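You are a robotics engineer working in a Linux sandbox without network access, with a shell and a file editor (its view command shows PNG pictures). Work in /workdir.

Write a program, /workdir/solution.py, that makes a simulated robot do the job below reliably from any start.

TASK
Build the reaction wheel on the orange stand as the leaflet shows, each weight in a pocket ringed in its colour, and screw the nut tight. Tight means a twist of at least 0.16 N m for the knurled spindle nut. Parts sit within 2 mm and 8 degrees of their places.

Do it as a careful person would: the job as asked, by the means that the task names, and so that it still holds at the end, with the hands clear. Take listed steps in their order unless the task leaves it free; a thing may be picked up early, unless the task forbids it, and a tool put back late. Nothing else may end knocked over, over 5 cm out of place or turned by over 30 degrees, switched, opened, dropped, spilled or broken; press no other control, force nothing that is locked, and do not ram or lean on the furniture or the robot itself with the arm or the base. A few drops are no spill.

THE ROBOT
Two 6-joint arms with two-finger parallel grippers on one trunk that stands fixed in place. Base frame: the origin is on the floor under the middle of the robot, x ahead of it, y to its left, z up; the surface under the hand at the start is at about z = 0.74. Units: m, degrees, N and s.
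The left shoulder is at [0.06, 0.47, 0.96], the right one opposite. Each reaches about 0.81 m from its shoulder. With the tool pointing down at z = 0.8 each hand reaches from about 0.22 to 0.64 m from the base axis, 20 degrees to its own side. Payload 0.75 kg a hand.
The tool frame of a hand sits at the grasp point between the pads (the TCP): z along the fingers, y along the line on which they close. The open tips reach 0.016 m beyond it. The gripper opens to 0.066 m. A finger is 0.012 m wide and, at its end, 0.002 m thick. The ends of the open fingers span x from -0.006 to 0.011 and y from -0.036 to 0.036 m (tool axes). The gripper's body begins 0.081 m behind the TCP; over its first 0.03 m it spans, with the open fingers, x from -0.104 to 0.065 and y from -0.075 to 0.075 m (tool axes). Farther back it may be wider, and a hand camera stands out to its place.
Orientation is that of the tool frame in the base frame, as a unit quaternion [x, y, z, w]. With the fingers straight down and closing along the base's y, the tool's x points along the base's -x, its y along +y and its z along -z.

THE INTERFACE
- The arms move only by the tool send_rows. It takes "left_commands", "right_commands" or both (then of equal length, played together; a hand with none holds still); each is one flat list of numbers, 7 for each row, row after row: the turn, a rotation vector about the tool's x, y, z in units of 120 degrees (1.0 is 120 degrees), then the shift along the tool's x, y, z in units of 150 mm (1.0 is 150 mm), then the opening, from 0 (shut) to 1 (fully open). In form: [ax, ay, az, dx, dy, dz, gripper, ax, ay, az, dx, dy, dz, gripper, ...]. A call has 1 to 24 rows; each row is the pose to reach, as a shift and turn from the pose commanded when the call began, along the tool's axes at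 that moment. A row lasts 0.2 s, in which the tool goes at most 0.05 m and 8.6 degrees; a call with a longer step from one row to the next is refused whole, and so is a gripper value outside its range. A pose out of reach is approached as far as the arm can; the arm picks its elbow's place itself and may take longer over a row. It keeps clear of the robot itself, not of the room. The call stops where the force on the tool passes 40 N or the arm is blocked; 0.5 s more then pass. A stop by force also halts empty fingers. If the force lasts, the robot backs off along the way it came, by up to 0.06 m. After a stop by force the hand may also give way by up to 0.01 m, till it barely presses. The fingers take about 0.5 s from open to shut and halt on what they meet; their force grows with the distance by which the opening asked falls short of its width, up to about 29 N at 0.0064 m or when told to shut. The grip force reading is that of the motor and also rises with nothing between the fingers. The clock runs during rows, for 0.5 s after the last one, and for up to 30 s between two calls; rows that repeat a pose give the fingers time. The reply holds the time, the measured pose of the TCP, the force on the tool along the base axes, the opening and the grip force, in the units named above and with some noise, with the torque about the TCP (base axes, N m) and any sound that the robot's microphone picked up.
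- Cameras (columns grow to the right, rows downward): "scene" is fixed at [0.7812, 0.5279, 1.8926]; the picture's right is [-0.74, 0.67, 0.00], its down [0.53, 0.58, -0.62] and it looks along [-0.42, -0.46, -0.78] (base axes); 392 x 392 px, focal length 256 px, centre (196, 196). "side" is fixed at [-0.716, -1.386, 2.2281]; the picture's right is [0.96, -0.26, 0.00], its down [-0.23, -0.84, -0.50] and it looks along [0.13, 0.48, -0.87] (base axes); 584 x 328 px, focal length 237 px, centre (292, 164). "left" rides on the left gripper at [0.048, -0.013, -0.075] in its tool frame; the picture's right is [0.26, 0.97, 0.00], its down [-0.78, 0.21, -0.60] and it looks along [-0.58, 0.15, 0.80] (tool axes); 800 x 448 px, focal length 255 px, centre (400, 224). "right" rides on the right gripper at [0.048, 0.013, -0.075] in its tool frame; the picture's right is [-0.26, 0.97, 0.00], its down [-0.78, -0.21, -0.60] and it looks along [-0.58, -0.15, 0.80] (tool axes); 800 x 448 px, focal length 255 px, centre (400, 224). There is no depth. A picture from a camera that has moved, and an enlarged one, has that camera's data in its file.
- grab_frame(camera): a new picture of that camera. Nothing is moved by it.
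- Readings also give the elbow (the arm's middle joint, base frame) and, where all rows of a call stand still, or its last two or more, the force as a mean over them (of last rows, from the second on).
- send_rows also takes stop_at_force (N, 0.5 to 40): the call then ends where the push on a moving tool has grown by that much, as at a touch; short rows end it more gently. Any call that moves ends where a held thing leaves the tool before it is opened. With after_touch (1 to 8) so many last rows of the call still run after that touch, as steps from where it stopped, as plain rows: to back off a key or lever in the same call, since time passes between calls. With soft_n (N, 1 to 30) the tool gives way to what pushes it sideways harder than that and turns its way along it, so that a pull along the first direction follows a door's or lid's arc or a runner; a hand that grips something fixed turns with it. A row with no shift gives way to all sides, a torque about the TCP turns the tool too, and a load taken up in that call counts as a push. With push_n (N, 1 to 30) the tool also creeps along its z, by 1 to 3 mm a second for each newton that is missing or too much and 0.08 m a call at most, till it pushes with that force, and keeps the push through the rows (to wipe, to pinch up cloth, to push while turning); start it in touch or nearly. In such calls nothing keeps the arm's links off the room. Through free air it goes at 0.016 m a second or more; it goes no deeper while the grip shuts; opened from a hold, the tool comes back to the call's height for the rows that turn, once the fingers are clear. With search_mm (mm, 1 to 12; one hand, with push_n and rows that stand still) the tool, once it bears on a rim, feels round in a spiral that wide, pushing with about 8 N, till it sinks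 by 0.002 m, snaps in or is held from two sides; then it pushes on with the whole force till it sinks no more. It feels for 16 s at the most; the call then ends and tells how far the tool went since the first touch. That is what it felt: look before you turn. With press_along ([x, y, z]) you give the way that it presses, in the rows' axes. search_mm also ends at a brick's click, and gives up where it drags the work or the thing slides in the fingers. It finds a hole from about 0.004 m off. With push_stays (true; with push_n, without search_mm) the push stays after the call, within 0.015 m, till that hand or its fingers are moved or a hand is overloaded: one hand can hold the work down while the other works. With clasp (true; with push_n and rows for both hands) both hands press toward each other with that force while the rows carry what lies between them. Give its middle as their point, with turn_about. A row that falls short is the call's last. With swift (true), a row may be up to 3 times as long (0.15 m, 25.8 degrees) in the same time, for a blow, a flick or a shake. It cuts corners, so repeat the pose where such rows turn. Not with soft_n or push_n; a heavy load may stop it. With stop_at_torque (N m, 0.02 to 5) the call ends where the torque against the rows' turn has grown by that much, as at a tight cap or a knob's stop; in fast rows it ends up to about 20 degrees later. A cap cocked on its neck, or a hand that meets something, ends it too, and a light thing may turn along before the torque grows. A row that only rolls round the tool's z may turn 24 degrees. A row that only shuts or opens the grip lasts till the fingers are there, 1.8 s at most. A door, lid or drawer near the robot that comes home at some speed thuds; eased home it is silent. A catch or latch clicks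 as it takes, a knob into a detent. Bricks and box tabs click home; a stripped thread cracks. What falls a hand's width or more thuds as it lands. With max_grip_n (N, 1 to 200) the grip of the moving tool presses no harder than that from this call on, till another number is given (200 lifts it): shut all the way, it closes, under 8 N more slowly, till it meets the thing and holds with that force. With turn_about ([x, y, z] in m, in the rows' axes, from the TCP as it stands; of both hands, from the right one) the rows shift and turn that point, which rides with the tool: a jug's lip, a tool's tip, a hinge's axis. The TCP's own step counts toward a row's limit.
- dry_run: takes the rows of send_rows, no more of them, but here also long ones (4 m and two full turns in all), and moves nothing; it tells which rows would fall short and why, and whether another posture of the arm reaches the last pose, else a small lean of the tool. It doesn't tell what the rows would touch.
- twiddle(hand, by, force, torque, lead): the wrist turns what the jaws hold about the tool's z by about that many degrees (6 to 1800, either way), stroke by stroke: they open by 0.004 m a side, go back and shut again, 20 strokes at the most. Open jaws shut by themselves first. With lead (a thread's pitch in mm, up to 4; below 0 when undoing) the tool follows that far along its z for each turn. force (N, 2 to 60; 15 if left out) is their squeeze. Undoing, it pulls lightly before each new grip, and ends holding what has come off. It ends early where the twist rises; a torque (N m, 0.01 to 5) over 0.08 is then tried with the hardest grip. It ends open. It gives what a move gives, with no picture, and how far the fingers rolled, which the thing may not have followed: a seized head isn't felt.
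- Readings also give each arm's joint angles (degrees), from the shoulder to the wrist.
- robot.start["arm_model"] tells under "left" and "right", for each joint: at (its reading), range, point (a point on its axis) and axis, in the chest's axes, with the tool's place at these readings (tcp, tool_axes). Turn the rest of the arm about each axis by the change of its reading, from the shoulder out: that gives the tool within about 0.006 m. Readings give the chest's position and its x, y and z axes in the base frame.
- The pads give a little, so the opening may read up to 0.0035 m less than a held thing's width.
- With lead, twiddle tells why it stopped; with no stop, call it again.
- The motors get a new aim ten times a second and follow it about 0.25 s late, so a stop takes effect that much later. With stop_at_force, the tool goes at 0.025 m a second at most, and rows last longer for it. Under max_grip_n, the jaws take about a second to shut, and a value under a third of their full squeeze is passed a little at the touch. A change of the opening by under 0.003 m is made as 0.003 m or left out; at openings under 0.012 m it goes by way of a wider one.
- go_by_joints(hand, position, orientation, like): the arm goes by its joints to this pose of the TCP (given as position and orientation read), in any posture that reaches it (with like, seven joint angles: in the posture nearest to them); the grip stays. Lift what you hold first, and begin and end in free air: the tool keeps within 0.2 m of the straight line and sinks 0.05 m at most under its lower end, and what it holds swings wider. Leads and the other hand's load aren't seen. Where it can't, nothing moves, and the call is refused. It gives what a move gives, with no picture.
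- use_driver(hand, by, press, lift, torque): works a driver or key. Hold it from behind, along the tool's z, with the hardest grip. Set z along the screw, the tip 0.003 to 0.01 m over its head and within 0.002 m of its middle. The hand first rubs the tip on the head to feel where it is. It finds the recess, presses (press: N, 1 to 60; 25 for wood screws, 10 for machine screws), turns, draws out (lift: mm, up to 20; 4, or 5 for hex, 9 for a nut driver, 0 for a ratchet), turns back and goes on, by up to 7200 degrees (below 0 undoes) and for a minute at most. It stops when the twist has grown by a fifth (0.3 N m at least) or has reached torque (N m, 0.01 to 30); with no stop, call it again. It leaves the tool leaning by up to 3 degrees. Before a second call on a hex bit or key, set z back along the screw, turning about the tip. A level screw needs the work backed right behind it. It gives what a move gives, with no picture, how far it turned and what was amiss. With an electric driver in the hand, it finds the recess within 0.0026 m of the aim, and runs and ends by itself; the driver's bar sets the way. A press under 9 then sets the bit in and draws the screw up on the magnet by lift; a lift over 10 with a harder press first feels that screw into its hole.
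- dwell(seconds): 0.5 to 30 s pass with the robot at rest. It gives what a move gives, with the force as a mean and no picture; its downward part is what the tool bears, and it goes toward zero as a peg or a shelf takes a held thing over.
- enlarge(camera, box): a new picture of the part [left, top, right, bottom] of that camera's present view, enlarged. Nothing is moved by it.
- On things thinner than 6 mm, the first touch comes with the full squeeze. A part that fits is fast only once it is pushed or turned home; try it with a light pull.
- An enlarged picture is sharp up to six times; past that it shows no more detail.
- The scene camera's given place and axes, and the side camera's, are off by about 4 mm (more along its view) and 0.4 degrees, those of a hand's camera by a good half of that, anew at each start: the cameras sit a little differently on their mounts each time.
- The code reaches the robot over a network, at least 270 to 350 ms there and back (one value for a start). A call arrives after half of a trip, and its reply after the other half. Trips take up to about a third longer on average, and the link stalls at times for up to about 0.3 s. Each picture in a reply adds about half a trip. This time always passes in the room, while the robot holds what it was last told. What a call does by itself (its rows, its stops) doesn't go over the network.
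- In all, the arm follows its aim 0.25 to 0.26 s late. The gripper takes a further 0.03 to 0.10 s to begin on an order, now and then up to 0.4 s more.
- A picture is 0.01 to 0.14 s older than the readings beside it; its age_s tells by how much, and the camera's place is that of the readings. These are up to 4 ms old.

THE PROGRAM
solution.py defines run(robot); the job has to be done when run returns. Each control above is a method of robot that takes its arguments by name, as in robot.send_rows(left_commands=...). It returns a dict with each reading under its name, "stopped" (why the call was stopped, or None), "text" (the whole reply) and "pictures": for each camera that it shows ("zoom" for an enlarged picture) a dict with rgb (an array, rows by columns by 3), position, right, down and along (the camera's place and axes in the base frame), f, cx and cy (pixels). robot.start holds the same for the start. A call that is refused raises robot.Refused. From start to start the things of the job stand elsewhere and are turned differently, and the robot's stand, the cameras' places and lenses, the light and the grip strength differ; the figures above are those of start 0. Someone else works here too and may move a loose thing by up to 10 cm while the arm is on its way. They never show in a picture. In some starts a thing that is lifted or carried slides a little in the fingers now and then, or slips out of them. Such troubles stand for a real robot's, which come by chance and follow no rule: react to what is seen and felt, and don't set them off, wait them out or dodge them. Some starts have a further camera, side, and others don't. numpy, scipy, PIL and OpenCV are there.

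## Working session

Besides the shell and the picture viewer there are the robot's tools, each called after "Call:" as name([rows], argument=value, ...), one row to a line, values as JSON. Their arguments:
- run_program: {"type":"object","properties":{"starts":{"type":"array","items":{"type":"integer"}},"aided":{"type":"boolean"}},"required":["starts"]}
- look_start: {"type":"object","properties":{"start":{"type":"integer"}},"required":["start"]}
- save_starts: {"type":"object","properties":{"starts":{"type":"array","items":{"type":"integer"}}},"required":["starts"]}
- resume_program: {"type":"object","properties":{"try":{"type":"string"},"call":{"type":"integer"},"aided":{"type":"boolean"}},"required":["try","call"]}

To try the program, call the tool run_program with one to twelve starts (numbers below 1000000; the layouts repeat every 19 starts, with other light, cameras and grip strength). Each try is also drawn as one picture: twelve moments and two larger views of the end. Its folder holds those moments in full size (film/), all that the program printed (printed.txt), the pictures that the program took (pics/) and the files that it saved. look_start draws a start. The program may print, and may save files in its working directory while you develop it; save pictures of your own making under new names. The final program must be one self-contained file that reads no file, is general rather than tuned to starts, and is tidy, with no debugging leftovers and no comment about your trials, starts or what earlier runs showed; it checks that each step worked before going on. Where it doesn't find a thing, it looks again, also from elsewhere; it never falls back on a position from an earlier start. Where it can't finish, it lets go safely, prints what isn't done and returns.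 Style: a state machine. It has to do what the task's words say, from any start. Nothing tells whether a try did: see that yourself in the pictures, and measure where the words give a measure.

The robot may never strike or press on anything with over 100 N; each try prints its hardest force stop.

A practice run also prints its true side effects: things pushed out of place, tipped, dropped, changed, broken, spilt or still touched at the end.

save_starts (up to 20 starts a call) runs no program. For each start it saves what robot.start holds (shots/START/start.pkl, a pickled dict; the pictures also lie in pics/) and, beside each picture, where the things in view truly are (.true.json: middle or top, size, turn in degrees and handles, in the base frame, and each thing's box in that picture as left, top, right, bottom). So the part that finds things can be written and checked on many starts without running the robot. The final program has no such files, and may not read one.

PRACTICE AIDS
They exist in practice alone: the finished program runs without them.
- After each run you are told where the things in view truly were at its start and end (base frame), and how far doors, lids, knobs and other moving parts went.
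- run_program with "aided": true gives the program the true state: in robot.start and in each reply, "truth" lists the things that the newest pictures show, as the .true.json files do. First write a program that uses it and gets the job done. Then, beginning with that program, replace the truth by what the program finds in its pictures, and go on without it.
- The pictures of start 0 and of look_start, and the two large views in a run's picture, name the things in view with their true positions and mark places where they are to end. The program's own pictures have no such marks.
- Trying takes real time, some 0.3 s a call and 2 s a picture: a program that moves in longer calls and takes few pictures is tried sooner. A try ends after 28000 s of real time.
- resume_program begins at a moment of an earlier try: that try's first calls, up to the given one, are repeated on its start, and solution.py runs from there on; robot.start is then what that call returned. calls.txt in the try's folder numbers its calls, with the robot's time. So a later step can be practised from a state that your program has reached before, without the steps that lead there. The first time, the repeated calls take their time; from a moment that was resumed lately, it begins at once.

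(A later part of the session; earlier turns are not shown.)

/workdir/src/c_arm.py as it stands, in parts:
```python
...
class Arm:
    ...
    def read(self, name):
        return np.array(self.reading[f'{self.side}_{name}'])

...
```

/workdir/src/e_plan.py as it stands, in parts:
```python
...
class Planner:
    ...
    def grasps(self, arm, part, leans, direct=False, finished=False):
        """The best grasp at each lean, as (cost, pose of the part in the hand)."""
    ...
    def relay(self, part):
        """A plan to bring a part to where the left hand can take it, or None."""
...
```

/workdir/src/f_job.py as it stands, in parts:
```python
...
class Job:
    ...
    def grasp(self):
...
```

```bash
cd /workdir && cat src/e_plan.py src/z_dev.py build.py fv.py
```

```text
# ---------------------------------------------------------------- planning grasps

PAD = np.array([0.0033, 0, 0.0115])
SPARE = 0.013
ROLLS = np.array([0, 20, -20, 40, -40, 60, -60, 80, -80]) * DEG
Plan = namedtuple('Plan', 'cost arm part held spot')


def hold(kind, lean, centred=False):
    """The pose of a part in a hand that leans by this much. A centred part is on the tool's own axis."""
    pad = PAD * [not centred, 1, 1]
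    above_tips = (0.016 - pad[2]) * math.cos(lean) + (0.008 - pad[0]) * math.sin(lean)
    return pose(pad) @ inv(pose((kind.tips + above_tips) * Z, turn(-Y * lean) @ FINGERS_DOWN))


def facing(arm, place, roll=0.0):
    """An upright pose at a place, turned by `roll` from pointing away from the shoulder."""
    return pose(place, turn(Z * (bearing(arm.side, place) + roll)))


def strain(arm, T):
    """What it costs the arm to work at pose T and to come to it from above; infinite if it cannot."""
    ease = min(arm.ease(T), arm.ease(raised(T, 0.15)))
    return math.inf if ease < 0 else max(0.0, 12 - ease / DEG) + 0.05 * np.abs(arm.joints_for(T)[3::2]).sum() / DEG


class Planner:
    """Chooses which hand takes a part and how, and where a part that is out of the left hand's way is put down."""

    def __init__(self, bench, left, right):
        self.bench, self.left, self.right = bench, left, right
        self.hands = {kind.name: hand_points(kind.width + SPARE) for kind in KINDS}

    def cost(self, arm, T, part, finished=False):
        """The cost of having the open hand round a part at tool pose T."""
        cost = strain(arm, T)
        if cost == math.inf:
            return cost
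        points, needs = self.hands[part.kind.name]
        room = min((self.bench.room(apply(T, points), part, finished) - needs).min(),
                   apply(T, BODY)[:, 2].min() - TABLE - 8 * MM)
        return math.inf if room < 0 else cost + 2 * max(0.0, 6 - room / MM)

    def grasps(self, arm, part, leans, direct=False, finished=False):
        """The best grasp at each lean, as (cost, pose of the part in the hand)."""
        for lean in leans:
            held = hold(part.kind, lean * DEG, centred=direct and part.kind is NUT)
            tools = [facing(arm, part.place, roll) @ inv(held) for roll in ROLLS]
            options = [(self.cost(arm, T, part, finished), inv(T) @ part.pose) for T in tools]
            if direct and part.kind is WHEEL:
                options = [(cost + self.mounting(WHEEL, held, self.bench.on_spindle(SEAT['wheel']))[0], held)
                           for cost, held in options]
            cost, held = min(options, key=lambda option: option[0])
            if cost < math.inf:
                yield cost + 0.3 * abs(lean - (15 if part.kind.shape is weight_edges else 0)), held

    def mounting(self, kind, held, place):
        """The best tool pose for setting a held part upright at a place on the stand, with its cost."""
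        if kind is WHEEL:
            tools = [pose(place, self.bench.stand[:3, :3] @ turn(Z * yaw * DEG)) @ inv(held) for yaw in (90, -90)]
        else:
            tools = [facing(self.left, place, roll) @ inv(squared(held)) for roll in ROLLS[:5]]
        return min(((strain(self.left, T), T) for T in tools), key=lambda option: option[0])

    def direct(self, part, finished=False):
        """A plan to take a part with the left hand straight to the stand, or None."""
        leans = (0,) if part.kind is NUT else (10, 15, 20, 25) if part.kind.shape is weight_edges else (0, 5, 10, 15)
        plans = [Plan(cost, self.left, part, held, None) for cost, held in self.grasps(self.left, part, leans, True, finished)]
        return min(plans, key=lambda plan: plan.cost, default=None)

    def relay(self, part):
        """A plan to bring a part to where the left hand can take it, or None."""
        grasps = sorted(((cost, arm, held) for arm in (self.right, self.left)
                         for cost, held in self.grasps(arm, part, range(0, 56, 5))), key=lambda grasp: grasp[0])
        for cost, arm, held in grasps[:8]:
            spot = self.spot(arm, part, held)
            if spot is not None:
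                return Plan(100 + cost, arm, part, held, spot)
        return None

    def spot(self, arm, part, held):
        """A tool pose for putting a held part down on bare mat where the left hand can take it, or None."""
        places = GRID[::12, ::12].reshape(-1, 3)
        room = self.bench.free_round(places) - part.kind.radius
        reach = norm((places - SHOULDER['left'])[:, :2])
        costs = norm(places - part.place) + 6 * np.maximum(0, 0.04 - room) + 4 * np.maximum(0, reach - 0.56)
        usable = (room > 0.018) & (reach < 0.64) & (reach > 0.3)
        for place in places[usable][np.argsort(costs[usable])]:
            tools = [facing(arm, place, roll) @ inv(squared(held)) for roll in ROLLS[:5]]
            cost, T = min(((self.cost(arm, T, part), T) for T in tools), key=lambda option: option[0])
            if cost < 15 and self.direct(Part(part.kind, T @ held), finished=True):
                return T
        return None


def squared(held):
    """The pose of a round part in the hand, turned about its axis until its y is along the fingers' closing."""
    return held @ pose(rotation=turn(Z * math.atan2(-held[1, 0], held[1, 1])))


import pickle, time, traceback
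np.set_printoptions(precision=1, suppress=True, linewidth=200)
class Dev:
    def __init__(s):
        s.out=open('log.txt','w');s.fits=[];s.job=None;s.t0=time.time();s.calls=0;s.npic=0;s.truth=None;s.snaps={}
    def p(s,*a):print(*a,file=s.out,flush=True)
    def run(s,job):
        s.job=job;r=job.robot
        for name in ('send_rows','grab_frame','enlarge'):
            def wrapped(*a,_f=getattr(r,name),_n=name,**k):
                s.calls+=1;out=_f(*a,**k)
                if _n!='send_rows':s.npic+=1;s.truth=out.get('truth')
                extra=[l for l in out['text'].split('\n') if not l.startswith(('right','left','chest','time')) and _n=='send_rows']
                if out['stopped'] or len(extra)>0:s.p('  !!',s.calls,out['stopped'],extra)
                return out
            setattr(r,name,wrapped)
        sb=job.setback
        def setback(reason,state):s.p('SETBACK',s.calls,reason);return sb(reason,state)
        job.setback=setback
        try:job.run()
        except StopIteration:pass
        except Exception:s.p(traceback.format_exc());print(traceback.format_exc()[-900:])
        pickle.dump(s.fits,open('fits.pkl','wb'));pickle.dump(s.snaps,open('snaps.pkl','wb'))
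        print('real %.0f s, cpu %.0f s, %d calls, %d pictures'%(time.time()-s.t0,time.process_time(),s.calls,s.npic))
    def pack(s,job):
        def kd(k):return k.name if k else None
        def part(p):return (p.kind.name,p.pose.copy())
        b=job.bench
        d=dict(arms={k:{n:copy.deepcopy(getattr(a,n)) for n in ('reading','given_mount','mount','balance','errors','lag','command','opening')}|dict(holding=kd(a.holding)) for k,a in job.arms.items()},
               active=job.active.side,stand=b.stand,bare=np.packbits(b.bare),mounted=[part(p) for p in b.mounted],loose=[part(p) for p in b.loose],
               empty=list(job.empty_pockets),held=job.held,plan=job.plan and (job.plan.arm.side,part(job.plan.part),job.plan.held,job.plan.spot))
        for a in d['arms'].values():a['reading']={k:v for k,v in a['reading'].items() if k.startswith(('left','right'))}
        return d
    def begin(s,job,state):
        if RESUME is None:return state
        name,d=pickle.loads(RESUME);K={k.name:k for k in KINDS};part=lambda t:Part(K[t[0]],t[1])
        for k,a in d['arms'].items():
            for n,v in a.items():setattr(job.arms[k],n,K.get(v) if n=='holding' else v)
        job.active=job.arms[d['active']];b=job.bench=Bench(d['stand']);b.bare=np.unpackbits(d['bare'])[:b.bare.size].reshape(b.bare.shape)>0
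        b.clutter=1.8*CELL*cv2.distanceTransform((~b.bare).astype(np.uint8),cv2.DIST_L2,3)
        b.mounted=[part(t) for t in d['mounted']];b.loose=[part(t) for t in d['loose']];job.empty_pockets=d['empty'];job.held=d['held']
        job.wheel=b.mounted[1] if len(b.mounted)>1 else None;job.planner=Planner(b,job.left,job.right)
        if d['plan']:
            pp=part(d['plan'][1]);pp=next((q for q in b.loose if norm(q.place-pp.place)<1e-3),pp);job.plan=Plan(0,job.arms[d['plan'][0]],pp,*d['plan'][2:])
        return State[name]
    def state(s,job,state):
        s.p('==',state.name,'call',s.calls,'t%.0f'%job.left.reading['time'] if 'time' in job.left.reading else '')
        if job.bench:s.snaps[s.calls]=(state.name,s.pack(job))
        if STOP(job,state):raise StopIteration
    def world(s):
        return pose([0.49203,0.11,TABLE])@inv(s.job.bench.stand) if s.job.bench else np.eye(4)
    def step(s,sv,target,sink,gain,sweep):
        a=sv.arm;d=(sv.place-target)/MM
        s.p('    %d d %5.1f %5.1f z %5.1f (%5.1f) lvl %5.1f load %4.1f sink %.1f g %.1f sw %.1f'%(s.calls,d[0],d[1],(sv.place[2]-TABLE)/MM,d[2],(sv.level-TABLE)/MM,sv.load,sink/MM,gain,sweep/MM),'rot',turn_of(a.pose[:3,:3]@sv.axes.T)/DEG,'F',a.read('ft_force'))
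    def keep(s,tag,view,kind,seen):
        s.fits.append(dict(tag=tag,call=s.calls,npic=s.npic,f=view.f,middle=view.middle,camera=view.camera,tool=view.tool,free=np.packbits(view.free>0),shape=kind.shape.__name__,kind=kind.name,pose=seen.pose,quality=seen.quality,balance=s.job.active.balance,truth=s.truth,world=s.world()))
    def show(s,tag,view,kind,seen,expected=None):
        s.keep(tag,view,kind,seen)
        if expected is not None:s.p('  #%d'%(len(s.fits)-1),tag,kind.name,'q %.2f seen %.2f'%(seen.quality,seen.seen),'off',(seen.pose[:3,3]-expected[:3,3])/MM,turn_of(seen.pose[:3,:3]@expected[:3,:3].T)/DEG)
    def held(s,job,view,kind,seen):
        s.keep('held',view,kind,seen);h=inv(view.tool)@seen.pose
        s.p('  #%d'%(len(s.fits)-1),'held',kind.name,'q %.2f seen %.2f'%(seen.quality,seen.seen),'foot',h[:3,3]/MM,'change',(h[:3,3]-job.held[:3,3])/MM,turn_of(h[:3,:3]@job.held[:3,:3].T)/DEG,'gap',job.active.read('finger_gap'),job.active.read('grip_force'))
    def calibrated(s,a,stand):
        r=np.array([step_between(stand,a.pose_at(j)@seen) for j,seen,w in a.sightings]).reshape(-1,6)
        s.p('  cal',a.side,len(r),'q',np.array([f['quality']*100 for f in s.fits[-8:]]),a.errors[:9]/DEG,a.errors[9:12]/MM,'mount',(a.mount-a.given_mount)[:3,3]/MM,'rms %.2f deg %.2f mm'%(r[:,:3].std()/DEG,r[:,3:].std()/MM),None if stand is None else stand[:3,3]/MM)
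    def bench(s,job):
        s.p('  bench',[(p.kind.name[:5],*(apply(s.world(),p.place)[:2]/MM).round().astype(int).tolist()) for p in job.bench.loose])
    def plan(s,p):
        T=p.part.pose@inv(p.held)
        s.p('  plan',p.arm.side,p.part.kind.name,apply(s.world(),p.part.place)/MM,'cost %.1f lean %.0f'%(p.cost,math.acos(min(1,-T[2,2]))/DEG),'joints',p.arm.joints_for(T)/DEG,None if p.spot is None else apply(s.world()@p.spot,p.held[:3,3])/MM)
    def roll(s,a):s.p('    %d roll %.1f lag %.2f'%(s.calls,a.joints[5]/DEG,(a.command-a.joints)[5]/DEG),'tq',a.read('wrist_torque').tolist(),'foot',(apply(a.pose,s.job.servo.point)-s.job.bench.on_spindle(0))/MM,'F',a.read('ft_force'),a.read('finger_gap'),a.read('grip_force'))
    def nut(s,job):
        if s.truth is not None:s.p('  nut',[(t['yaw'],t['foot_top_z']) for t in job.robot.grab_frame(camera='left')['truth'] if 'nut' in t['name']])
    def lost(s,job):s.p('  lost at',apply(s.world(),job.active.pose[:3,3])/MM,job.active.read('finger_gap'))
dev=Dev()
# build.py [final] | build.py dev [stop-expression] [run-folder call]
import sys,pickle,re
src=''.join(open(f'/workdir/src/{f}.py').read() for f in ('a_core','b_vision','c_arm','d_bench','e_plan','f_job'))
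if sys.argv[1]=='final':
    src=''.join(l for l in src.splitlines(True) if not l.rstrip().endswith('#dev'))
else:
    stop=sys.argv[2] if len(sys.argv)>2 else 'False';res=None
    if len(sys.argv)>3:res=pickle.dumps(pickle.load(open(f'/workdir/runs/{sys.argv[3]}/snaps.pkl','rb'))[int(sys.argv[4])])
    src+=f'\nSTOP=lambda job,state:{stop}\nRESUME={res!r}\n'+open('/workdir/src/z_dev.py').read()
open('/workdir/solution.py','w').write(src);compile(src,'solution.py','exec');print(len(src.splitlines()),'lines')
# fv.py run cols scale idx... : overlays of logged fits
exec(open('/workdir/dv.py').read())
import glob,re
def load(run):
    F=pickle.load(open(f'/workdir/runs/{run}/fits.pkl','rb'));files=sorted([f for f in glob.glob(f'/workdir/runs/{run}/pics/*.png') if not f.split('/')[-1].startswith('000')],key=lambda f:int(f.split('/')[-1].split('_')[0]))
    for e in F:e['file']=files[e['npic']-1] if e['npic']<=len(files) else None
    return F
def view(e):
    v=View(dict(rgb=np.array(Image.open(e['file']).convert('RGB')),f=e['f'],cx=e['middle'][0],cy=e['middle'][1]),e['camera'],e['balance']);v.tool=e['tool']
    v.free=np.unpackbits(e['free'])[:v.free.size].reshape(v.free.shape).astype('f');return v
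if __name__=='__main__' and len(sys.argv)>4:
    F=load(sys.argv[1]);ims=[];sc=float(sys.argv[3])
    for i in map(int,sys.argv[4:]):
        e=F[i];im=overlay(view(e),[(globals()[e['shape']],e['pose'])])[:,150:650].copy();im=cv2.resize(im,None,fx=sc,fy=sc,interpolation=cv2.INTER_AREA);cv2.putText(im,f"{i} {e['tag']} {e['quality']:.2f}",(4,14),0,0.5,(255,255,255),1);ims.append(im)
    sheet(ims,int(sys.argv[2]))
```

```bash
cd /workdir && cat src/f_job.py
```

```text
# ---------------------------------------------------------------- the job

State = enum.Enum('State', 'FIND_STAND CALIBRATE SURVEY CHOOSE SEARCH APPROACH GRASP SET_DOWN MOUNT CHECK '
                           'START_NUT RUN_NUT_DOWN TIGHTEN RECOVER LEAVE DONE')

# Views of the stand for calibration: distance, lean, lean to the side, roll.
SIGHTS = [(0.26, 0, 0, 0), (0.23, 0, 15, 50), (0.21, 0, -15, -50), (0.19, 25, 0, 0), (0.18, 15, 20, 110),
          (0.18, 15, -20, -110), (0.16, 0, 0, 30), (0.15, 0, 0, 0)]
# Places to look at when surveying the table: hand, x, y, roll.
LOOKOUTS = [('right', 0.60, -0.12, 0), ('right', 0.45, -0.15, 0), ('right', 0.30, -0.15, -30), ('right', 0.35, 0.05, -20),
            ('left', 0.35, 0.30, 20), ('left', 0.50, 0.35, 0), ('left', 0.64, 0.28, 0), ('left', 0.62, 0.08, 0)]
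MORE_LOOKOUTS = [(side, x, y, roll) for roll in (0, 70, -70) for side, ys in (('left', (0.05, 0.22, 0.42)), ('right', (-0.28, -0.12, 0.05)))
                 for x in (0.3, 0.44, 0.58, 0.68) for y in ys]
SEATING, TIGHT = 0.12, 0.30
SETBACKS = 25


def viewpoint(arm, point, distance, lean=0, sideways=0, roll=0):
    """A tool pose from which the camera sees a point clear of the fingers, leaning more if the reach needs it."""
    for more in range(0, 51, 3):
        axes = aimed(arm.side, point, (lean + more) * DEG) @ turn(X * sideways * DEG) @ turn(Z * roll * DEG)
        T = pose(point - axes @ [0.015, 0, distance], axes)
        if arm.ease(T) > 8 * DEG:
            return T
    return None


class Job:
    """The state machine. Each state is a method of the same name, which returns the next state."""

    def __init__(self, robot):
        self.robot = robot
        self.arms = {side: Arm(robot, side) for side in SHOULDER}
        self.left, self.right = self.arms['left'], self.arms['right']
        self.bench = self.planner = self.active = self.guess = None
        self.plan = self.held = self.pocket = self.wheel = None
        self.empty_pockets = list(range(len(RINGS)))
        self.tight = False
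        self.setbacks = 0

    def run(self):
        state = State.FIND_STAND
        state = dev.begin(self, state)  #dev
        while state is not State.DONE:
            dev.state(self, state)  #dev
            try:
                state = getattr(self, state.name.lower())()
            except Slipped:
                state = self.setback('a part slipped out of the fingers', State.RECOVER)
            except (Blocked, self.robot.Refused) as reason:
                state = State.DONE if state is State.LEAVE else self.setback(f'a move was stopped: {reason}', State.RECOVER)
        print('The wheel is built and the nut is tight.' if self.tight else 'Not done: ' + ', '.join(self.undone()) + '.')

    def setback(self, reason, state):
        print(f'Setback: {reason}.')
        self.setbacks += 1
        return state if self.setbacks < SETBACKS else State.LEAVE

    def undone(self):
        """The names of the parts that are not in place yet, in the leaflet's order."""
        mounted = [part.kind for part in self.bench.mounted] if self.bench else []
        steps = [kind for kind in (SPACER, WHEEL) if kind not in mounted] + [WEIGHTS[RINGS[k]] for k in self.empty_pockets]
        return [kind.name for kind in steps + [DISC] * (DISC not in mounted) + [NUT] * (not self.tight)]

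    def wanted(self):
        """The kinds of part that may go on next."""
        undone = self.undone()
        first = next(kind for kind in KINDS if kind.name == undone[0])
        return [kind for kind in WEIGHTS.values() if kind.name in undone] if first.shape is weight_edges else [first]

    # ------------------------------------------------------------ moving and looking

    def park(self, arm):
        place = SHOULDER[arm.side] * [1, 0.8, 1] + [0.28, 0, 0.03]
        arm.move(raised(arm.pose, 0.15))
        arm.move(pose(place, aimed(arm.side, place)))

    def use(self, arm):
        """Gives the table to one arm."""
        if self.active is not arm:
            self.park(self.right if arm is self.left else self.left)
            self.active = arm
        return arm

    def travel(self, arm, T, opening=None):
        """Goes up and across to pose T or over it, as low as the things on the way allow."""
        points = hand_points(arm.opening if opening is None else max(opening, arm.opening))[0]
        if arm.holding:
            points = np.vstack([points, Part(arm.holding, self.held).corners()])
        for height in (0.065, 0.09, 0.115, 0.14, 0.165):
            start, end = raised(arm.pose, height), raised(T, height)
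            way = [start] + [arm.pose_at(q) for q in route(arm.joints_for(start), arm.joints_for(end), 16)]
            if min(self.bench.room(apply(each, points)).min() for each in way) > 0.017:
                break
        if start[2, 3] > arm.pose[2, 3] + 3 * MM:
            arm.move(start, 0.015)
        arm.move(end, opening=opening)

    def look_at(self, side, x, y, roll):
        """A picture of a place on the table from high above it; None if that is out of the arm's reach."""
        T = viewpoint(self.arms[side], np.array([x, y, TABLE]), 0.23, roll=roll)
        if T is None:
            return None
        arm = self.use(self.arms[side])
        if arm.pose[2, 3] < TABLE + 0.14:
            arm.move(raised(arm.pose, 0.15))
        arm.move(T, opening=OPEN)
        return arm.look()

    def feel_for_pose(self, arm, reach):
        """Measures the pose of the held part in the hand; False if the picture doesn't show it there."""
        kind = arm.holding
        view = arm.look(apply(arm.pose @ self.held, kind.height / 2 * Z), 2 * kind.radius + 0.022)
        pivots = [pose(PAD, turn(Y * angle * DEG)) @ pose(-PAD) for angle in np.linspace(-4, 4, 9) * reach / MM]
        poses = [T @ pivot @ self.held for T in shifts(view.tool, reach, reach / 6, (X, Z)) for pivot in pivots]
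        rough = best_match(view, kind.shape, spun(poses, (-3, 0, 3) if kind is WHEEL else (0,)), max(reach / 6, 0.6 * MM))
        freedom = leeway(8, 5, 3, 3) if kind is WHEEL else leeway(8, 0, 3, 3) * [0.1, 1, 1, 1, 0.3, 1]
        seen = fit(view, kind.shape, rough, freedom, 1.2 * MM)
        dev.held(self, view, kind, seen)  #dev
        if seen.quality > 0.55:
            self.held = inv(view.tool) @ seen.pose
        return seen.quality > 0.55

    # ------------------------------------------------------------ states: getting to know the table

    def find_stand(self):
        pictures = [self.robot.start['pictures'][camera] for camera in ('scene', 'left', 'right')]
        at_start = [View(picture, camera_of(picture), white_balance(picture)) for picture in pictures]
        from_above = (self.look_at(*lookout) for lookout in LOOKOUTS[::-1])
        for view in filter(None, itertools.chain(at_start[self.setbacks:], from_above)):
            places = spots(colours_at(view, colours(view), GRID + STAND.face * Z), STAND)
            if places:
                self.guess = places[0]
                return State.CALIBRATE
        print('The orange stand is nowhere to be seen.')
        return State.LEAVE

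    def calibrate(self):
        """Each arm views the stand from several sides, which shows how its readings err."""
        stand = None
        for arm in (self.left, self.right):
            self.use(arm).sightings, mount_found = [], False
            for sight in SIGHTS:
                middle = (self.guess if stand is None else stand[:3, 3]) + STAND.face * Z
                T = viewpoint(arm, middle, *sight)
                if T is None:
                    continue
                arm.move(T, opening=OPEN)
                mount_found = mount_found or arm.find_mount()
                view = arm.look(middle, 0.2 if len(arm.sightings) > 1 else 0.32)
                seen = self.sight_stand(view, stand, first=not arm.sightings) if mount_found else None
                if seen:
                    if stand is None:
                        yaw = wrap(math.atan2(seen.pose[1, 0], seen.pose[0, 0]), math.pi)
                        stand = pose(np.r_[seen.pose[:2, 3], TABLE], turn(Z * yaw))
                    stand = arm.calibrate(view, seen, stand, stand_known=arm is self.right)
            dev.calibrated(arm, stand)  #dev
            if len(arm.sightings) < 5:
                return self.setback('the stand was not seen well', State.FIND_STAND)
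        self.bench = Bench(stand)
        self.planner = Planner(self.bench, self.left, self.right)
        return State.SURVEY

    @staticmethod
    def sight_stand(view, stand, first):
        T = np.eye(4) if stand is None else stand
        if first:
            places = spots(colours_at(view, colours(view), GRID + STAND.face * Z), STAND)
            if not places:
                return None
            T = pose(places[0], T[:3, :3])
        angles = range(-88, 89, 4) if stand is None else range(-8, 9, 4)
        rough = measure(view, STAND, T, 0.018, leeway(4, 4, 10, 10), angles)
        seen = fit(view, stand_edges, rough.pose, leeway(4, 4, 10, 10), 2 * MM)
        dev.show('stand', view, STAND, seen)  #dev
        return seen if seen.quality > 0.65 else None

    def survey(self):
        for count, lookout in enumerate(LOOKOUTS + MORE_LOOKOUTS[:12]):
            missing = Counter(self.undone()) - Counter(part.kind.name for part in self.bench.loose)
            if count >= len(LOOKOUTS) and not missing:
                break
            view = self.look_at(*lookout)
            if view:
                self.bench.note(view)
        dev.bench(self)  #dev
        return State.CHOOSE

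    def search(self):
        """Looks for a part that is wanted next, first near where a hand was last."""
        near = self.active.pose[:2, 3]
        for lookout in sorted(MORE_LOOKOUTS, key=lambda each: norm(each[1:3] - near) + abs(each[3]) / 300):
            view = self.look_at(*lookout)
            if view:
                self.bench.note(view)
                if any(part.kind in self.wanted() for part in self.bench.loose):
                    return State.CHOOSE
        print('A part is nowhere to be seen.')
        return State.LEAVE

    # ------------------------------------------------------------ states: fetching a part

    def choose(self):
        planner, wanted = self.planner, self.wanted()
        parts = [part for part in self.bench.loose if part.kind in wanted]
        if not parts:
            return State.SEARCH
        plans = []
        if WHEEL in wanted:
            # Parts that the wheel would shut in behind the stand are moved while there is room.
            plans = [planner.relay(part) for part in self.bench.loose
                     if part not in parts and not planner.direct(part, True) and not planner.relay(part, True)]
        plans = (list(filter(None, plans)) or list(filter(None, map(planner.direct, parts)))
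                 or list(filter(None, map(planner.relay, parts))))
        if not plans:
            self.bench.loose = [part for part in self.bench.loose if part not in parts]
            return self.setback(f'no way to take the {parts[0].kind.name}', State.SEARCH)
        self.plan = min(plans, key=lambda plan: plan.cost)
        dev.plan(self.plan)  #dev
        return State.APPROACH

    def approach(self):
        """Goes over the chosen part and looks whether the table is still as it was."""
        arm, part = self.use(self.plan.arm), self.plan.part
        self.travel(arm, raised(part.pose @ inv(self.plan.held), 0.13), OPEN)
        self.bench.note(arm.look())
        for now in self.bench.loose:
            if now.kind is part.kind and norm(now.place - part.place) < 8 * MM:
                part.pose[:3, 3] = now.place
                self.bench.loose[self.bench.loose.index(now)] = part
                return State.GRASP
        return self.setback(f'the {part.kind.name} is not where it was', State.CHOOSE)

    def grasp(self):
        arm, part, kind = self.plan.arm, self.plan.part, self.plan.part.kind
        T = part.pose @ inv(self.plan.held)
        over = (kind.height - kind.tips + 0.010) * Z
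        arm.move(shifted(T, over + 0.018 * Z), opening=kind.width + SPARE)
        servo = Servo(arm, shifted(T, over), self.plan.held[:3, 3])
        view = arm.look(part.place + kind.height / 2 * Z, 2 * kind.radius + 0.035)
        names = colours(view)
        seen = measure(view, kind, part.pose, 6 * MM, leeway(0, 5 * (kind is WHEEL), 5, 3), names=None if kind is WHEEL else names)
        dev.show('grasp', view, kind, seen, part.pose)  #dev
        self.bench.loose.remove(part)
        if seen.quality < 0.55:
            arm.move(raised(T, 0.13))
            self.bench.note(arm.look())
            return self.setback(f'the {kind.name} is not between the fingers', State.CHOOSE)
        servo.centre(seen.pose[:3, 3], 1.2 * MM)
        servo.lower(seen.pose[:3, 3])
        arm.set_fingers(0.0)
        if not arm.grips(kind):
            return self.setback(f'the fingers missed the {kind.name}', State.RECOVER)
        arm.holding, self.held = kind, inv(arm.pose) @ seen.pose
        self.held = shifted(self.held if kind is WHEEL else squared(self.held), -self.held[1, 3] * Y)
        arm.move(shifted(arm.pose, 0.045 * Z), 0.012)
        if not self.feel_for_pose(arm, 3 * MM) and not self.feel_for_pose(arm, 7 * MM):
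            return self.setback(f'the {kind.name} sits oddly in the fingers', State.SET_DOWN)
        return State.MOUNT if self.plan.spot is None else State.SET_DOWN

    def set_down(self):
        """Puts the held part on the table where the left hand can take it."""
        arm, kind = self.active, self.active.holding
        T = self.planner.spot(arm, Part(kind, arm.pose @ self.held), self.held)
        if T is None:
            return self.setback(f'no room to put the {kind.name} down', State.LEAVE)
        place = apply(T, self.held[:3, 3])
        self.travel(arm, shifted(T, 0.035 * Z))
        self.feel_for_pose(arm, 4 * MM)
        rotation = upright(T @ self.held)[:3, :3]
        servo = Servo(arm, pose(place + 0.012 * Z, rotation) @ inv(self.held), self.held[:3, 3])
        servo.lower(place - 3 * MM * Z)
        self.bench.loose.append(Part(kind, pose(np.r_[servo.place[:2], TABLE], rotation)))
        self.let_go(arm, kind.width + SPARE)
        return State.CHOOSE

    @staticmethod
    def let_go(arm, opening):
        arm.set_fingers(opening)
        arm.move(shifted(arm.pose, 0.045 * Z), 0.01)

    # ------------------------------------------------------------ states: building

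    def seat(self, kind):
        """Where the foot of a part belongs, and the height at which it first meets the stand."""
        if kind.shape is weight_edges:
            self.pocket = next(k for k in self.empty_pockets if RINGS[k] == kind.colour)
            return apply(self.wheel.pose, POCKETS[self.pocket] + POCKET_FLOOR * Z), self.wheel.place[2] + WHEEL.face
        return self.bench.on_spindle(SEAT[kind.name]), TABLE + TIP

    def mount(self):
        """Brings the held part over its place, checks how it sits in the fingers, and feeds it in."""
        arm, kind = self.left, self.left.holding
        seat, mouth = self.seat(kind)
        hover = np.r_[seat[:2], mouth + 0.011]
        cost, T = self.planner.mounting(kind, self.held, hover)
        if cost == math.inf:
            return self.setback(f'the {kind.name} has turned too far in the fingers', State.SET_DOWN)
        self.travel(arm, shifted(T, 0.022 * Z))
        servo, before = Servo(arm, T, self.held[:3, 3]), self.held
        self.feel_for_pose(arm, 2 * MM)
        self.held = before
        servo.centre(seat, 0.8 * MM)
        servo.lower(np.r_[seat[:2], mouth + 3.5 * MM])
        servo.centre(seat, 0.45 * MM)
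        if kind is NUT:
            self.servo = servo
            return State.START_NUT
        if not self.feed(servo, kind, seat, mouth):
            arm.move(shifted(arm.pose, (mouth + 0.03 - servo.place[2]) * Z), 0.008)
            self.feel_for_pose(arm, 7 * MM)
            return self.setback(f'the {kind.name} did not go in', State.MOUNT)
        self.let_go(arm, kind.width + 8 * MM)
        return State.CHECK

    @staticmethod
    def feed(servo, kind, seat, mouth):
        """Lowers a part to its seat under a light push, feeling round wherever it hangs. True if it got there."""
        target, lowest, stalls = seat, servo.place[2], 0
        for _ in range(70):
            place = servo.place
            if place[2] < lowest - 1.5 * MM:
                lowest, stalls = place[2], 0
                if place[2] < mouth - 3 * MM:
                    target = place if target is seat else target
            elif servo.load > 2.5:
                stalls += 1
            if place[2] - seat[2] < (2.5 * MM if servo.load > 2.5 else -1.5 * MM):
                return True
            if stalls > 8:
                break
            inside = target is not seat
            sweep = min(0.5 * MM * stalls, 1.5 * MM if inside else 3 * MM) * (stalls > 1)
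            wiggle = 3 * DEG * stalls * (kind is WHEEL and inside)
            servo.press(target, gain=0.2 * (inside and servo.load < 2), sweep=sweep, wiggle=wiggle)
        return False

    def look_at_stand(self):
        """A close picture of the assembly from over the spindle, with what is known to stand on it masked."""
        arm, middle = self.use(self.left), self.bench.on_spindle(0.066)
        self.travel(arm, viewpoint(arm, middle, 0.085, lean=5), OPEN)
        return arm.look(middle, 0.125)

    def find_wheel(self, view, T, angles):
        """The mounted wheel in a picture, or None."""
        clear = copy.copy(view)
        clear.free = view.free.copy()
        hub = Part(SPACER, pose(self.bench.on_spindle(0.067)))
        for part in [hub] + self.bench.mounted[2:]:
            clear.hide(part.corners(1 * MM))
        seen = measure(clear, WHEEL, T, 1.5 * MM, leeway(0.2, 5, 2, 3), angles)
        dev.show('wheel', clear, WHEEL, seen, T)  #dev
        return seen if seen.quality > 0.55 else None

    def check(self):
        """Looks whether the part that was let go last sits in its place."""
        kind = self.plan.part.kind
        view = self.look_at_stand()
        if kind.shape is weight_edges:
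            seen = self.find_wheel(view, self.wheel.pose, range(-12, 13, 2))
            if seen is None:
                return self.setback('the wheel is not to be seen', State.CHECK)
            self.wheel.pose = upright(seen.pose)
        seat, mouth = self.seat(kind)
        rotation = self.bench.stand[:3, :3] @ turn(Z * 90 * DEG)
        heights = np.arange(-2 * MM, mouth - seat[2] + 2 * MM, MM)
        poses = spun([pose(seat + height * Z, rotation) for height in heights], range(-14, 15, 2) if kind is WHEEL else (0,))
        shape = cap_edges if kind.shape is weight_edges else kind.shape
        freedom = leeway(1, 5, 2, 3) if kind is WHEEL else leeway(3, 0, 1, 1)
        seen = fit(view, shape, best_match(view, shape, poses, MM), freedom, 1.5 * MM)
        dev.show('check', view, kind._replace(shape=shape), seen, pose(seat, rotation))  #dev
        if seen.quality < 0.55:
            return self.setback(f'the {kind.name} is not on the stand', State.RECOVER)
        part = Part(kind, upright(seen.pose))
        if norm(part.place - seat) > 2.5 * MM or tilt_of(seen.pose) > 6 * DEG:
            self.bench.loose.append(part)
            return self.setback(f'the {kind.name} is not down in its place', State.CHOOSE)
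        self.bench.mounted.append(part)
        if kind is WHEEL:
            self.wheel = part
        elif kind.shape is weight_edges:
            self.empty_pockets.remove(self.pocket)
        return State.CHOOSE

    # ------------------------------------------------------------ states: the nut

    def roll(self, angle, **options):
        """Turns the left hand about its own axis; returns the torque against it."""
        arm, count = self.left, math.ceil(abs(angle) / (20 * DEG))
        arm.play([arm.command + ROLL * angle * k / count for k in range(1, count + 1)], **options)
        dev.roll(arm)  #dev
        return arm.read('wrist_torque')[2]

    def regrip(self, height, roll, force):
        """Takes the nut anew, with the hand rolled back to an angle and centred on the spindle."""
        arm, servo = self.left, self.servo
        arm.set_fingers(NUT.width + 10 * MM)
        self.roll(roll - arm.joints[5])
        servo.point = hold(NUT, 0.0, centred=True)[:3, 3]
        servo.axes = (upright(arm.pose @ pose(rotation=FINGERS_DOWN)) @ pose(rotation=FINGERS_DOWN))[:3, :3]
        servo.level += np.clip(TABLE + height - servo.place[2], -2 * MM, 2 * MM)
        servo.nudge(self.bench.on_spindle(0))
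        servo.centre(self.bench.on_spindle(0), 0.6 * MM)
        arm.set_fingers(0.0, max_grip_n=force)
        return arm.grips(NUT)

    def start_nut(self):
        """Sets the nut on the spindle, gives it a first turn, and tries with a light pull whether the thread took."""
        arm, servo, tip = self.left, self.servo, self.bench.on_spindle(TIP)
        for _ in range(10):
            servo.press(tip)
            if servo.load > 2.5:
                break
        servo.press(tip, sweep=1 * MM)
        self.roll(150 * DEG - arm.joints[5])
        resting, height = arm.command, servo.place[2]
        arm.play([resting - PITCH * k * DEG for k in (1, 2, 2.8)])
        dev.step(servo, tip, 0, 0, 0)  #dev
        if servo.place[2] > height + 3.5 * MM:
            arm.move(shifted(arm.pose, 0.025 * Z), 0.008)
            self.feel_for_pose(arm, 7 * MM)
            return self.setback('the nut did not take the thread', State.MOUNT)
        arm.play([resting] * 2)
        return State.RUN_NUT_DOWN

    def run_nut_down(self):
        """Turns the nut stroke by stroke with a light grip, till it meets the disc."""
        for stroke in range(8):
            if not self.regrip(max(TIP - stroke * MM, SEAT['nut']), -150 * DEG, 10):
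                return self.setback('the nut is not on the spindle', State.RECOVER)
            if any(self.roll(30 * DEG) > SEATING for _ in range(10)):
                return State.TIGHTEN
        return self.setback('the nut turns without end', State.LEAVE)

    def tighten(self):
        """Turns the nut in small steps with the full grip, till the torque is well over what is asked."""
        for _ in range(3):
            self.regrip(SEAT['nut'], -30 * DEG, 200)
            dev.nut(self)  #dev
            if any(self.roll(1.5 * DEG) > TIGHT for _ in range(40)):
                self.tight = True
                break
        dev.nut(self)  #dev
        self.let_go(self.left, NUT.width + 10 * MM)
        return State.LEAVE

    # ------------------------------------------------------------ states: trouble, and the end

    def recover(self):
        """Lifts the hand clear after a mishap, and looks at where it happened."""
        arm = self.active
        if arm.holding and arm.grips(arm.holding):
            arm.move(shifted(arm.pose, 0.04 * Z), 0.01)
            return State.SET_DOWN
        dev.lost(self)  #dev
        arm.set_fingers(max(arm.read('finger_gap') + 8 * MM, 0.02), max_grip_n=200)
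        arm.move(raised(arm.pose, 0.15), 0.015)
        arm.set_fingers(OPEN)
        if self.bench is None:
            return State.FIND_STAND
        self.bench.note(arm.look())
        return State.CHOOSE

    def leave(self):
        """Lets go of anything still held, close over the table, and takes both hands away."""
        for arm in self.arms.values():
            if arm.holding:
                servo = Servo(arm, arm.pose, self.held[:3, 3])
                servo.lower(np.r_[servo.place[:2], TABLE])
                self.let_go(arm, arm.holding.width + SPARE)
            self.park(arm)
        return State.DONE


def run(robot):
    dev.run(Job(robot))  #dev
    return  #dev
    Job(robot).run()
```

```bash
cd /workdir && cat runs/018_start0/log.txt; ls runs/018_start0 runs/018_start0/pics | head -70; head -30 runs/018_start0/calls.txt; cat dv.py
```

```text
== FIND_STAND call 0 t0
== CALIBRATE call 0 t0
  cal left 7 q [97.5 91.7 84.6 82.4 61.5 82.9 88.5 88.7] [-0.   0.9 -0.   3.1 -1.4 -1.7 -0.2 -0.4 -0. ] [ 0.  -0.   2.3] mount [ 1.1 -1.  -2.1] rms 0.11 deg 0.55 mm [502.9 119.  740. ]
  cal right 8 q [90.2 91.7 82.3 81.7 84.8 87.6 83.5 80.3] [ 1.1  0.1 -0.6 -2.3  0.6 -0.3 -0.   0.2  0. ] [14.2  7.8 -2. ] mount [-0.5 -1.3  2. ] rms 0.11 deg 0.47 mm [502.9 119.  740. ]
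== SURVEY call 41 t46
  bench [('red w', 327, -112), ('steel', 396, -144), ('brass', 371, -61), ('steel', 369, 56), ('brass', 382, -4), ('space', 400, 206), ('wheel', 554, 370), ('nut', 512, 229), ('red w', 572, 46), ('clamp', 589, -25), ('steel', 552, -109), ('steel', 496, -60)]
== CHOOSE call 59 t113
  plan left spacer [400.1 205.8 740. ] cost 0.2 lean 0 joints [-36.4  35.5  99.3  -3.1  46.1   1.6] None
== APPROACH call 59 t113
== GRASP call 61 t117
  #16 grasp spacer q 1.00 seen 1.00 off [-0.8  0.7  1.4] [-0. -0.  0.]
    65 d  -0.8   1.7 z  20.2 ( 18.8) lvl  21.9 load -1.5 sink 0.0 g 0.5 sw 0.0 rot [0.1 0.3 0.2] F [ 1.7 -0.8 -0.3]
    66 d  -1.3   1.4 z  19.7 ( 18.2) lvl  21.9 load -0.1 sink 0.0 g 0.5 sw 0.0 rot [ 0.4  0.2 -0.1] F [-1.   0.3  1.1]
    67 d  -0.5   0.4 z  19.5 ( 18.1) lvl  21.9 load -0.4 sink 0.0 g 0.5 sw 0.0 rot [ 0.1 -0.1 -0.2] F [ 0.9 -0.3  0.8]
    68 d   0.4  -0.3 z  19.7 ( 18.3) lvl  18.4 load  0.2 sink 3.5 g 0.4 sw 0.0 rot [-0.1 -0.3 -0.1] F [0.2 0.2 1.4]
    69 d  -0.9   0.6 z  17.3 ( 15.9) lvl  14.9 load -0.5 sink 3.5 g 0.4 sw 0.0 rot [0.1 0.  0.2] F [-0.5  0.7  0.8]
    70 d  -1.8   1.2 z  13.4 ( 11.9) lvl  11.4 load -0.5 sink 3.5 g 0.4 sw 0.0 rot [0.4 0.2 0.2] F [ 0.1 -0.2  0.7]
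    71 d  -2.5   1.9 z   8.9 (  7.5) lvl   7.9 load -0.5 sink 3.5 g 0.4 sw 0.0 rot [0.6 0.5 0.2] F [-2.1  0.9  0.5]
    72 d  -1.6   0.6 z   5.5 (  4.1) lvl   4.4 load  0.8 sink 3.5 g 0.4 sw 0.0 rot [0.2 0.2 0.2] F [-1.   1.5  1.6]
    73 d   0.1  -1.0 z   3.6 (  2.2) lvl   1.5 load  0.8 sink 2.9 g 0.4 sw 0.0 rot [-0.2 -0.2 -0. ] F [-1.2  0.5  1.8]
    74 d   0.2  -1.0 z   2.2 (  0.8) lvl  -0.0 load  0.0 sink 1.5 g 0.4 sw 0.0 rot [-0.2 -0.2 -0. ] F [-0.9  1.1  1.2]
    75 d   0.6  -0.2 z   0.9 ( -0.5) lvl  -1.0 load -0.5 sink 1.0 g 0.4 sw 0.0 rot [-0.2 -0.2 -0. ] F [-1.2  1.3  0.7]
  #17 held spacer q 1.00 seen 0.66 foot [ 3.9  0.1 17. ] change [-0.3  0.1  0. ] [-0.3 -1.   0. ] gap 0.0247 28.9
== MOUNT call 78 t137
  #18 held spacer q 1.00 seen 0.66 foot [ 3.9  0.1 17. ] change [ 0. -0. -0.] [-0.  -0.1 -0. ] gap 0.0247 28.9
    83 d   0.4  -0.1 z 105.8 ( 61.8) lvl 107.6 load -1.2 sink 0.0 g 0.5 sw 0.0 rot [-0.2  0.2 -0.3] F [-3.8  3.2 -0.7]
    84 d   1.0   0.7 z 104.3 (  5.8) lvl 104.1 load -0.3 sink 3.5 g 0.4 sw 0.0 rot [0.1 0.1 0.1] F [-3.6  2.6  0.2]
    85 d   1.3   0.2 z 101.4 (  2.9) lvl 100.6 load  0.2 sink 3.5 g 0.4 sw 0.0 rot [-0.1 -0.1  0.2] F [ 1.8 -0.3  0.6]
    86 d   0.4   0.1 z  99.1 (  0.6) lvl  98.5 load  0.9 sink 2.1 g 0.4 sw 0.0 rot [ 0.  0. -0.] F [-0.6  0.3  1.4]
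    87 d   0.9  -0.3 z  98.5 ( 54.5) lvl  96.3 load  0.6 sink 2.2 g 0.0 sw 0.0 rot [-0.1 -0.1 -0.2] F [1.1 0.2 1.2]
    88 d   0.3   0.2 z  95.5 ( 51.5) lvl  94.0 load -0.1 sink 2.3 g 0.0 sw 0.0 rot [ 0.1  0.1 -0.2] F [-2.3  1.   0.5]
    89 d  -0.2   0.4 z  92.7 ( 48.7) lvl  91.2 load  0.6 sink 2.8 g 0.0 sw 0.0 rot [ 0.3  0.3 -0.2] F [-0.5 -0.4  1.2]
    90 d   0.4  -0.1 z  90.8 ( 46.8) lvl  88.8 load  0.8 sink 2.3 g 0.0 sw 0.0 rot [ 0.1  0.1 -0.2] F [ 0.3 -0.6  1.3]
    91 d  -0.2   0.0 z  88.6 ( -2.3) lvl  86.5 load  0.8 sink 2.3 g 0.2 sw 0.0 rot [ 0.2  0.1 -0.1] F [ 0.8 -0.7  1.3]
    92 d   0.1  -0.1 z  85.8 ( -5.1) lvl  84.3 load  0.6 sink 2.3 g 0.2 sw 0.0 rot [ 0.2  0.1 -0.1] F [ 0.5 -0.2  1.1]
    93 d   0.2  -0.4 z  82.4 ( -8.4) lvl  81.8 load -0.2 sink 2.4 g 0.2 sw 0.0 rot [ 0.2  0.2 -0.1] F [-0.3  0.8  0.4]
    94 d  -0.2   0.1 z  78.7 (-12.1) lvl  78.9 load -0.1 sink 2.9 g 0.2 sw 0.0 rot [ 0.2  0.2 -0.2] F [1.1 0.1 0.5]
    95 d   0.1  -0.2 z  76.1 (-14.8) lvl  76.1 load  1.6 sink 2.8 g 0.2 sw 0.0 rot [ 0.2  0.1 -0.1] F [-0.2 -0.7  2.1]
    96 d   0.0  -0.3 z  73.6 (-17.3) lvl  74.4 load  1.3 sink 1.7 g 0.2 sw 0.0 rot [-0.  -0.1 -0.1] F [ 0.8 -0.6  1.9]
    97 d  -0.2  -0.0 z  70.4 (-20.5) lvl  72.5 load -0.2 sink 1.9 g 0.2 sw 0.0 rot [ 0.2  0.1 -0.1] F [-1.2  1.   0.4]
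    98 d   0.4  -0.3 z  68.7 (-22.2) lvl  69.6 load  2.5 sink 2.9 g 0.2 sw 0.0 rot [-0.  -0.1 -0.2] F [-0.7 -0.3  3.1]
    99 d  -0.6   0.6 z  65.3 (-25.6) lvl  68.6 load  1.2 sink 1.0 g 0.0 sw 0.0 rot [ 0.2  0.2 -0.2] F [-1.5  1.3  1.8]
    100 d  -0.3   0.5 z  63.5 (-27.4) lvl  66.7 load  1.1 sink 1.9 g 0.2 sw 0.0 rot [ 0.1  0.1 -0.2] F [-1.8  1.3  1.6]
    101 d  -0.5   0.4 z  61.1 (-29.7) lvl  64.6 load  0.9 sink 2.1 g 0.2 sw 0.0 rot [0.2 0.2 0.2] F [-1.4  1.5  1.5]
    102 d  -0.6   0.4 z  59.2 (-31.6) lvl  62.5 load  3.0 sink 2.1 g 0.2 sw 0.0 rot [0.2 0.2 0.1] F [-1.9  2.1  3.6]
    103 d  -0.8   0.4 z  54.8 (-36.1) lvl  61.8 load  1.4 sink 0.7 g 0.0 sw 0.0 rot [-0.   0.   0.1] F [ 1.1 -0.4  2. ]
    104 d  -0.6   0.5 z  53.6 (-37.3) lvl  60.0 load  0.6 sink 1.8 g 0.2 sw 0.0 rot [-0.   0.   0.1] F [-2.6  2.6  1.2]
    105 d  -0.3   0.4 z  52.3 (-38.5) lvl  57.7 load  0.9 sink 2.3 g 0.2 sw 0.0 rot [-0.   0.   0.1] F [-2.7  2.1  1.5]
    106 d  -0.3   0.3 z  51.3 (-39.5) lvl  55.6 load  1.7 sink 2.1 g 0.2 sw 0.0 rot [-0.   0.   0.1] F [-2.7  0.9  2.3]
    107 d  -0.5   0.3 z  50.6 (-40.2) lvl  54.0 load  2.2 sink 1.6 g 0.2 sw 0.0 rot [-0.   0.   0.1] F [-3.7  2.4  2.8]
    108 d  -0.6   0.6 z  50.2 (-40.7) lvl  52.8 load  1.8 sink 1.2 g 0.0 sw 0.0 rot [-0.   0.1  0.1] F [-3.5  2.3  2.4]
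    109 d  -0.6   0.4 z  48.7 (-42.1) lvl  51.3 load  2.5 sink 1.5 g 0.2 sw 0.0 rot [-0.   0.1  0.1] F [-3.8  2.   3.1]
    110 d  -0.6   0.4 z  48.4 (-42.4) lvl  50.2 load  2.2 sink 1.0 g 0.0 sw 0.0 rot [-0.   0.1  0.1] F [-3.5  3.5  2.8]
    111 d  -0.4   0.3 z  46.3 (-44.5) lvl  49.0 load  1.1 sink 1.2 g 0.0 sw 0.0 rot [-0.   0.1  0. ] F [-1.5  1.4  1.7]
    112 d  -0.5   0.4 z  44.5 (-46.4) lvl  47.0 load  1.9 sink 2.0 g 0.2 sw 0.0 rot [-0.1 -0.   0. ] F [-3.5  2.7  2.5]
    113 d  -0.4   0.4 z  44.4 (-46.5) lvl  45.6 load  4.2 sink 1.4 g 0.2 sw 0.0 rot [-0.1 -0.   0. ] F [-4.8  3.3  4.8]
== CHECK call 115 t178
  #19 check spacer q 0.84 seen 1.00 off [0.3 0.2 1. ] [-1.4 -3.4  0. ]
== CHOOSE call 117 t180
Traceback (most recent call last):
  File "solution.py", line 1374, in run
    try:job.run()
        ~~~~~~~^^
  File "solution.py", line 918, in run
    state = getattr(self, state.name.lower())()
  File "solution.py", line 1083, in choose
    if part not in parts and not planner.direct(part, True) and not planner.relay(part, True)]
                                                                    ~~~~~~~~~~~~~^^^^^^^^^^^^
TypeError: Planner.relay() takes 2 positional arguments but 3 were given

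runs/018_start0:
calls.txt
film
film.png
fits.pkl
log.txt
pics
printed.txt
snaps.pkl
solution.py

runs/018_start0/pics:
000_left.json
000_left.png
000_right.json
000_right.png
000_scene.json
000_scene.png
000_side.json
000_side.png
005_zoom.json
005_zoom.png
006_zoom.json
006_zoom.png
008_zoom.json
008_zoom.png
011_zoom.json
011_zoom.png
013_zoom.json
013_zoom.png
016_zoom.json
016_zoom.png
020_zoom.json
020_zoom.png
024_zoom.json
024_zoom.png
026_zoom.json
026_zoom.png
032_zoom.json
032_zoom.png
033_zoom.json
033_zoom.png
035_zoom.json
035_zoom.png
038_zoom.json
038_zoom.png
040_zoom.json
040_zoom.png
043_zoom.json
043_zoom.png
047_zoom.json
047_zoom.png
050_zoom.json
050_zoom.png
052_zoom.json
052_zoom.png
055_right.json
055_right.png
057_right.json
057_right.png
060_right.json
060_right.png
062_right.json
062_right.png
068_left.json
068_left.png
070_left.json
070_left.png
073_left.json
073_left.png
1 1.2 s send_rows
2 4.0 s send_rows
3 6.2 s send_rows
4 6.5 s enlarge
5 7.0 s enlarge
6 10.2 s send_rows
7 10.5 s enlarge
8 14.8 s send_rows
9 15.1 s enlarge
10 18.1 s send_rows
11 18.4 s enlarge
12 22.9 s send_rows
13 23.2 s enlarge
14 28.5 s send_rows
15 31.7 s send_rows
16 32.0 s enlarge
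17 37.1 s send_rows
18 38.4 s send_rows
19 38.7 s enlarge
20 41.0 s send_rows
21 41.3 s enlarge
22 42.8 s send_rows
23 46.0 s send_rows
24 50.0 s send_rows
25 50.3 s enlarge
26 50.8 s enlarge
27 53.8 s send_rows
28 54.1 s enlarge
29 58.4 s send_rows
30 58.7 s enlarge
# development helpers
import pickle,sys
from PIL import Image
for f in ('a_core','b_vision','c_arm','d_bench'):exec(open(f'/workdir/src/{f}.py').read())
np.set_printoptions(precision=2,suppress=True,linewidth=170)
MOUNT={s:pose([0.0477,-g*0.0129,-0.0748],Rotation.from_euler('ZX',[90-g*14.87,-36.65],degrees=True).as_matrix()) for s,g in (('left',1),('right',-1))}
def overlay(view,items,sc=1,gamma=0.7):
    im=(255*np.clip(view.rgb/255,0,1)**gamma).astype('u1');im=cv2.resize(im,None,fx=sc,fy=sc,interpolation=cv2.INTER_CUBIC)
    m=cv2.resize(view.free,None,fx=sc,fy=sc,interpolation=cv2.INTER_NEAREST)>0;im[m^(cv2.erode(m.astype('u1'),np.ones((3,3)))>0)]=(255,0,255)
    for shape,T in items:
        for u,v in view.project(apply(T,outline(view,shape,T)[0]))*sc:
            if 1<=u<im.shape[1]-1 and 1<=v<im.shape[0]-1:im[int(v-.5):int(v-.5)+2,int(u-.5):int(u-.5)+2]=(255,255,0)
    return im
def sheet(ims,cols,out='/workdir/tmp/m.png'):
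    h=max(i.shape[0] for i in ims);w=max(i.shape[1] for i in ims)
    o=np.zeros((h*((len(ims)+cols-1)//cols),w*cols,3),'u1')
    for k,i in enumerate(ims):o[h*(k//cols):h*(k//cols)+i.shape[0],w*(k%cols):w*(k%cols)+i.shape[1]]=i
    Image.fromarray(o).save(out)
def campose(p):
    R=np.array([p['right'],p['down'],p['along']]).T;u,_,v=np.linalg.svd(R);return pose(p['position'],u@v)
def view_of(e):
    v=View(dict(rgb=e['rgb'],f=e['f'],cx=e['middle'][0],cy=e['middle'][1]),e['camera']);v.free=e['free'].astype('f');return v
PAL=np.array([(0,120,120),(255,0,0),(255,128,0),(255,255,0),(0,255,0),(0,0,255),(220,220,220),(0,0,0)],'u1')
```

```bash
cd /workdir && wc -l runs/018_start0/calls.txt && tail -3 runs/018_start0/calls.txt && python3 - <<'E'
import re
s=open('src/e_plan.py').read()
s=s.replace('''    def relay(self, part):''','''    def relay(self, part, finished=False):''').replace("for cost, held in self.grasps(arm, part, range(0, 56, 5))), key=lambda grasp: grasp[0])","for cost, held in self.grasps(arm, part, range(0, 56, 5), False, finished)), key=lambda grasp: grasp[0])")
open('src/e_plan.py','w').write(s)
s=open('src/f_job.py').read()
s=s.replace('feel_for_pose','inspect').replace("self.plan = self.held = self.pocket = self.wheel = None","self.plan = self.held = self.pocket = self.wheel = self.servo = None")
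open('src/f_job.py','w').write(s)
E
python3 build.py dev "job.setbacks>3" 018_start0 117; python3 fv.py 018_start0 4 0.8 16 17 18 19
```

```text
117 runs/018_start0/calls.txt
115 178.4 s send_rows
116 179.8 s send_rows
117 180.1 s enlarge
1429 lines
```

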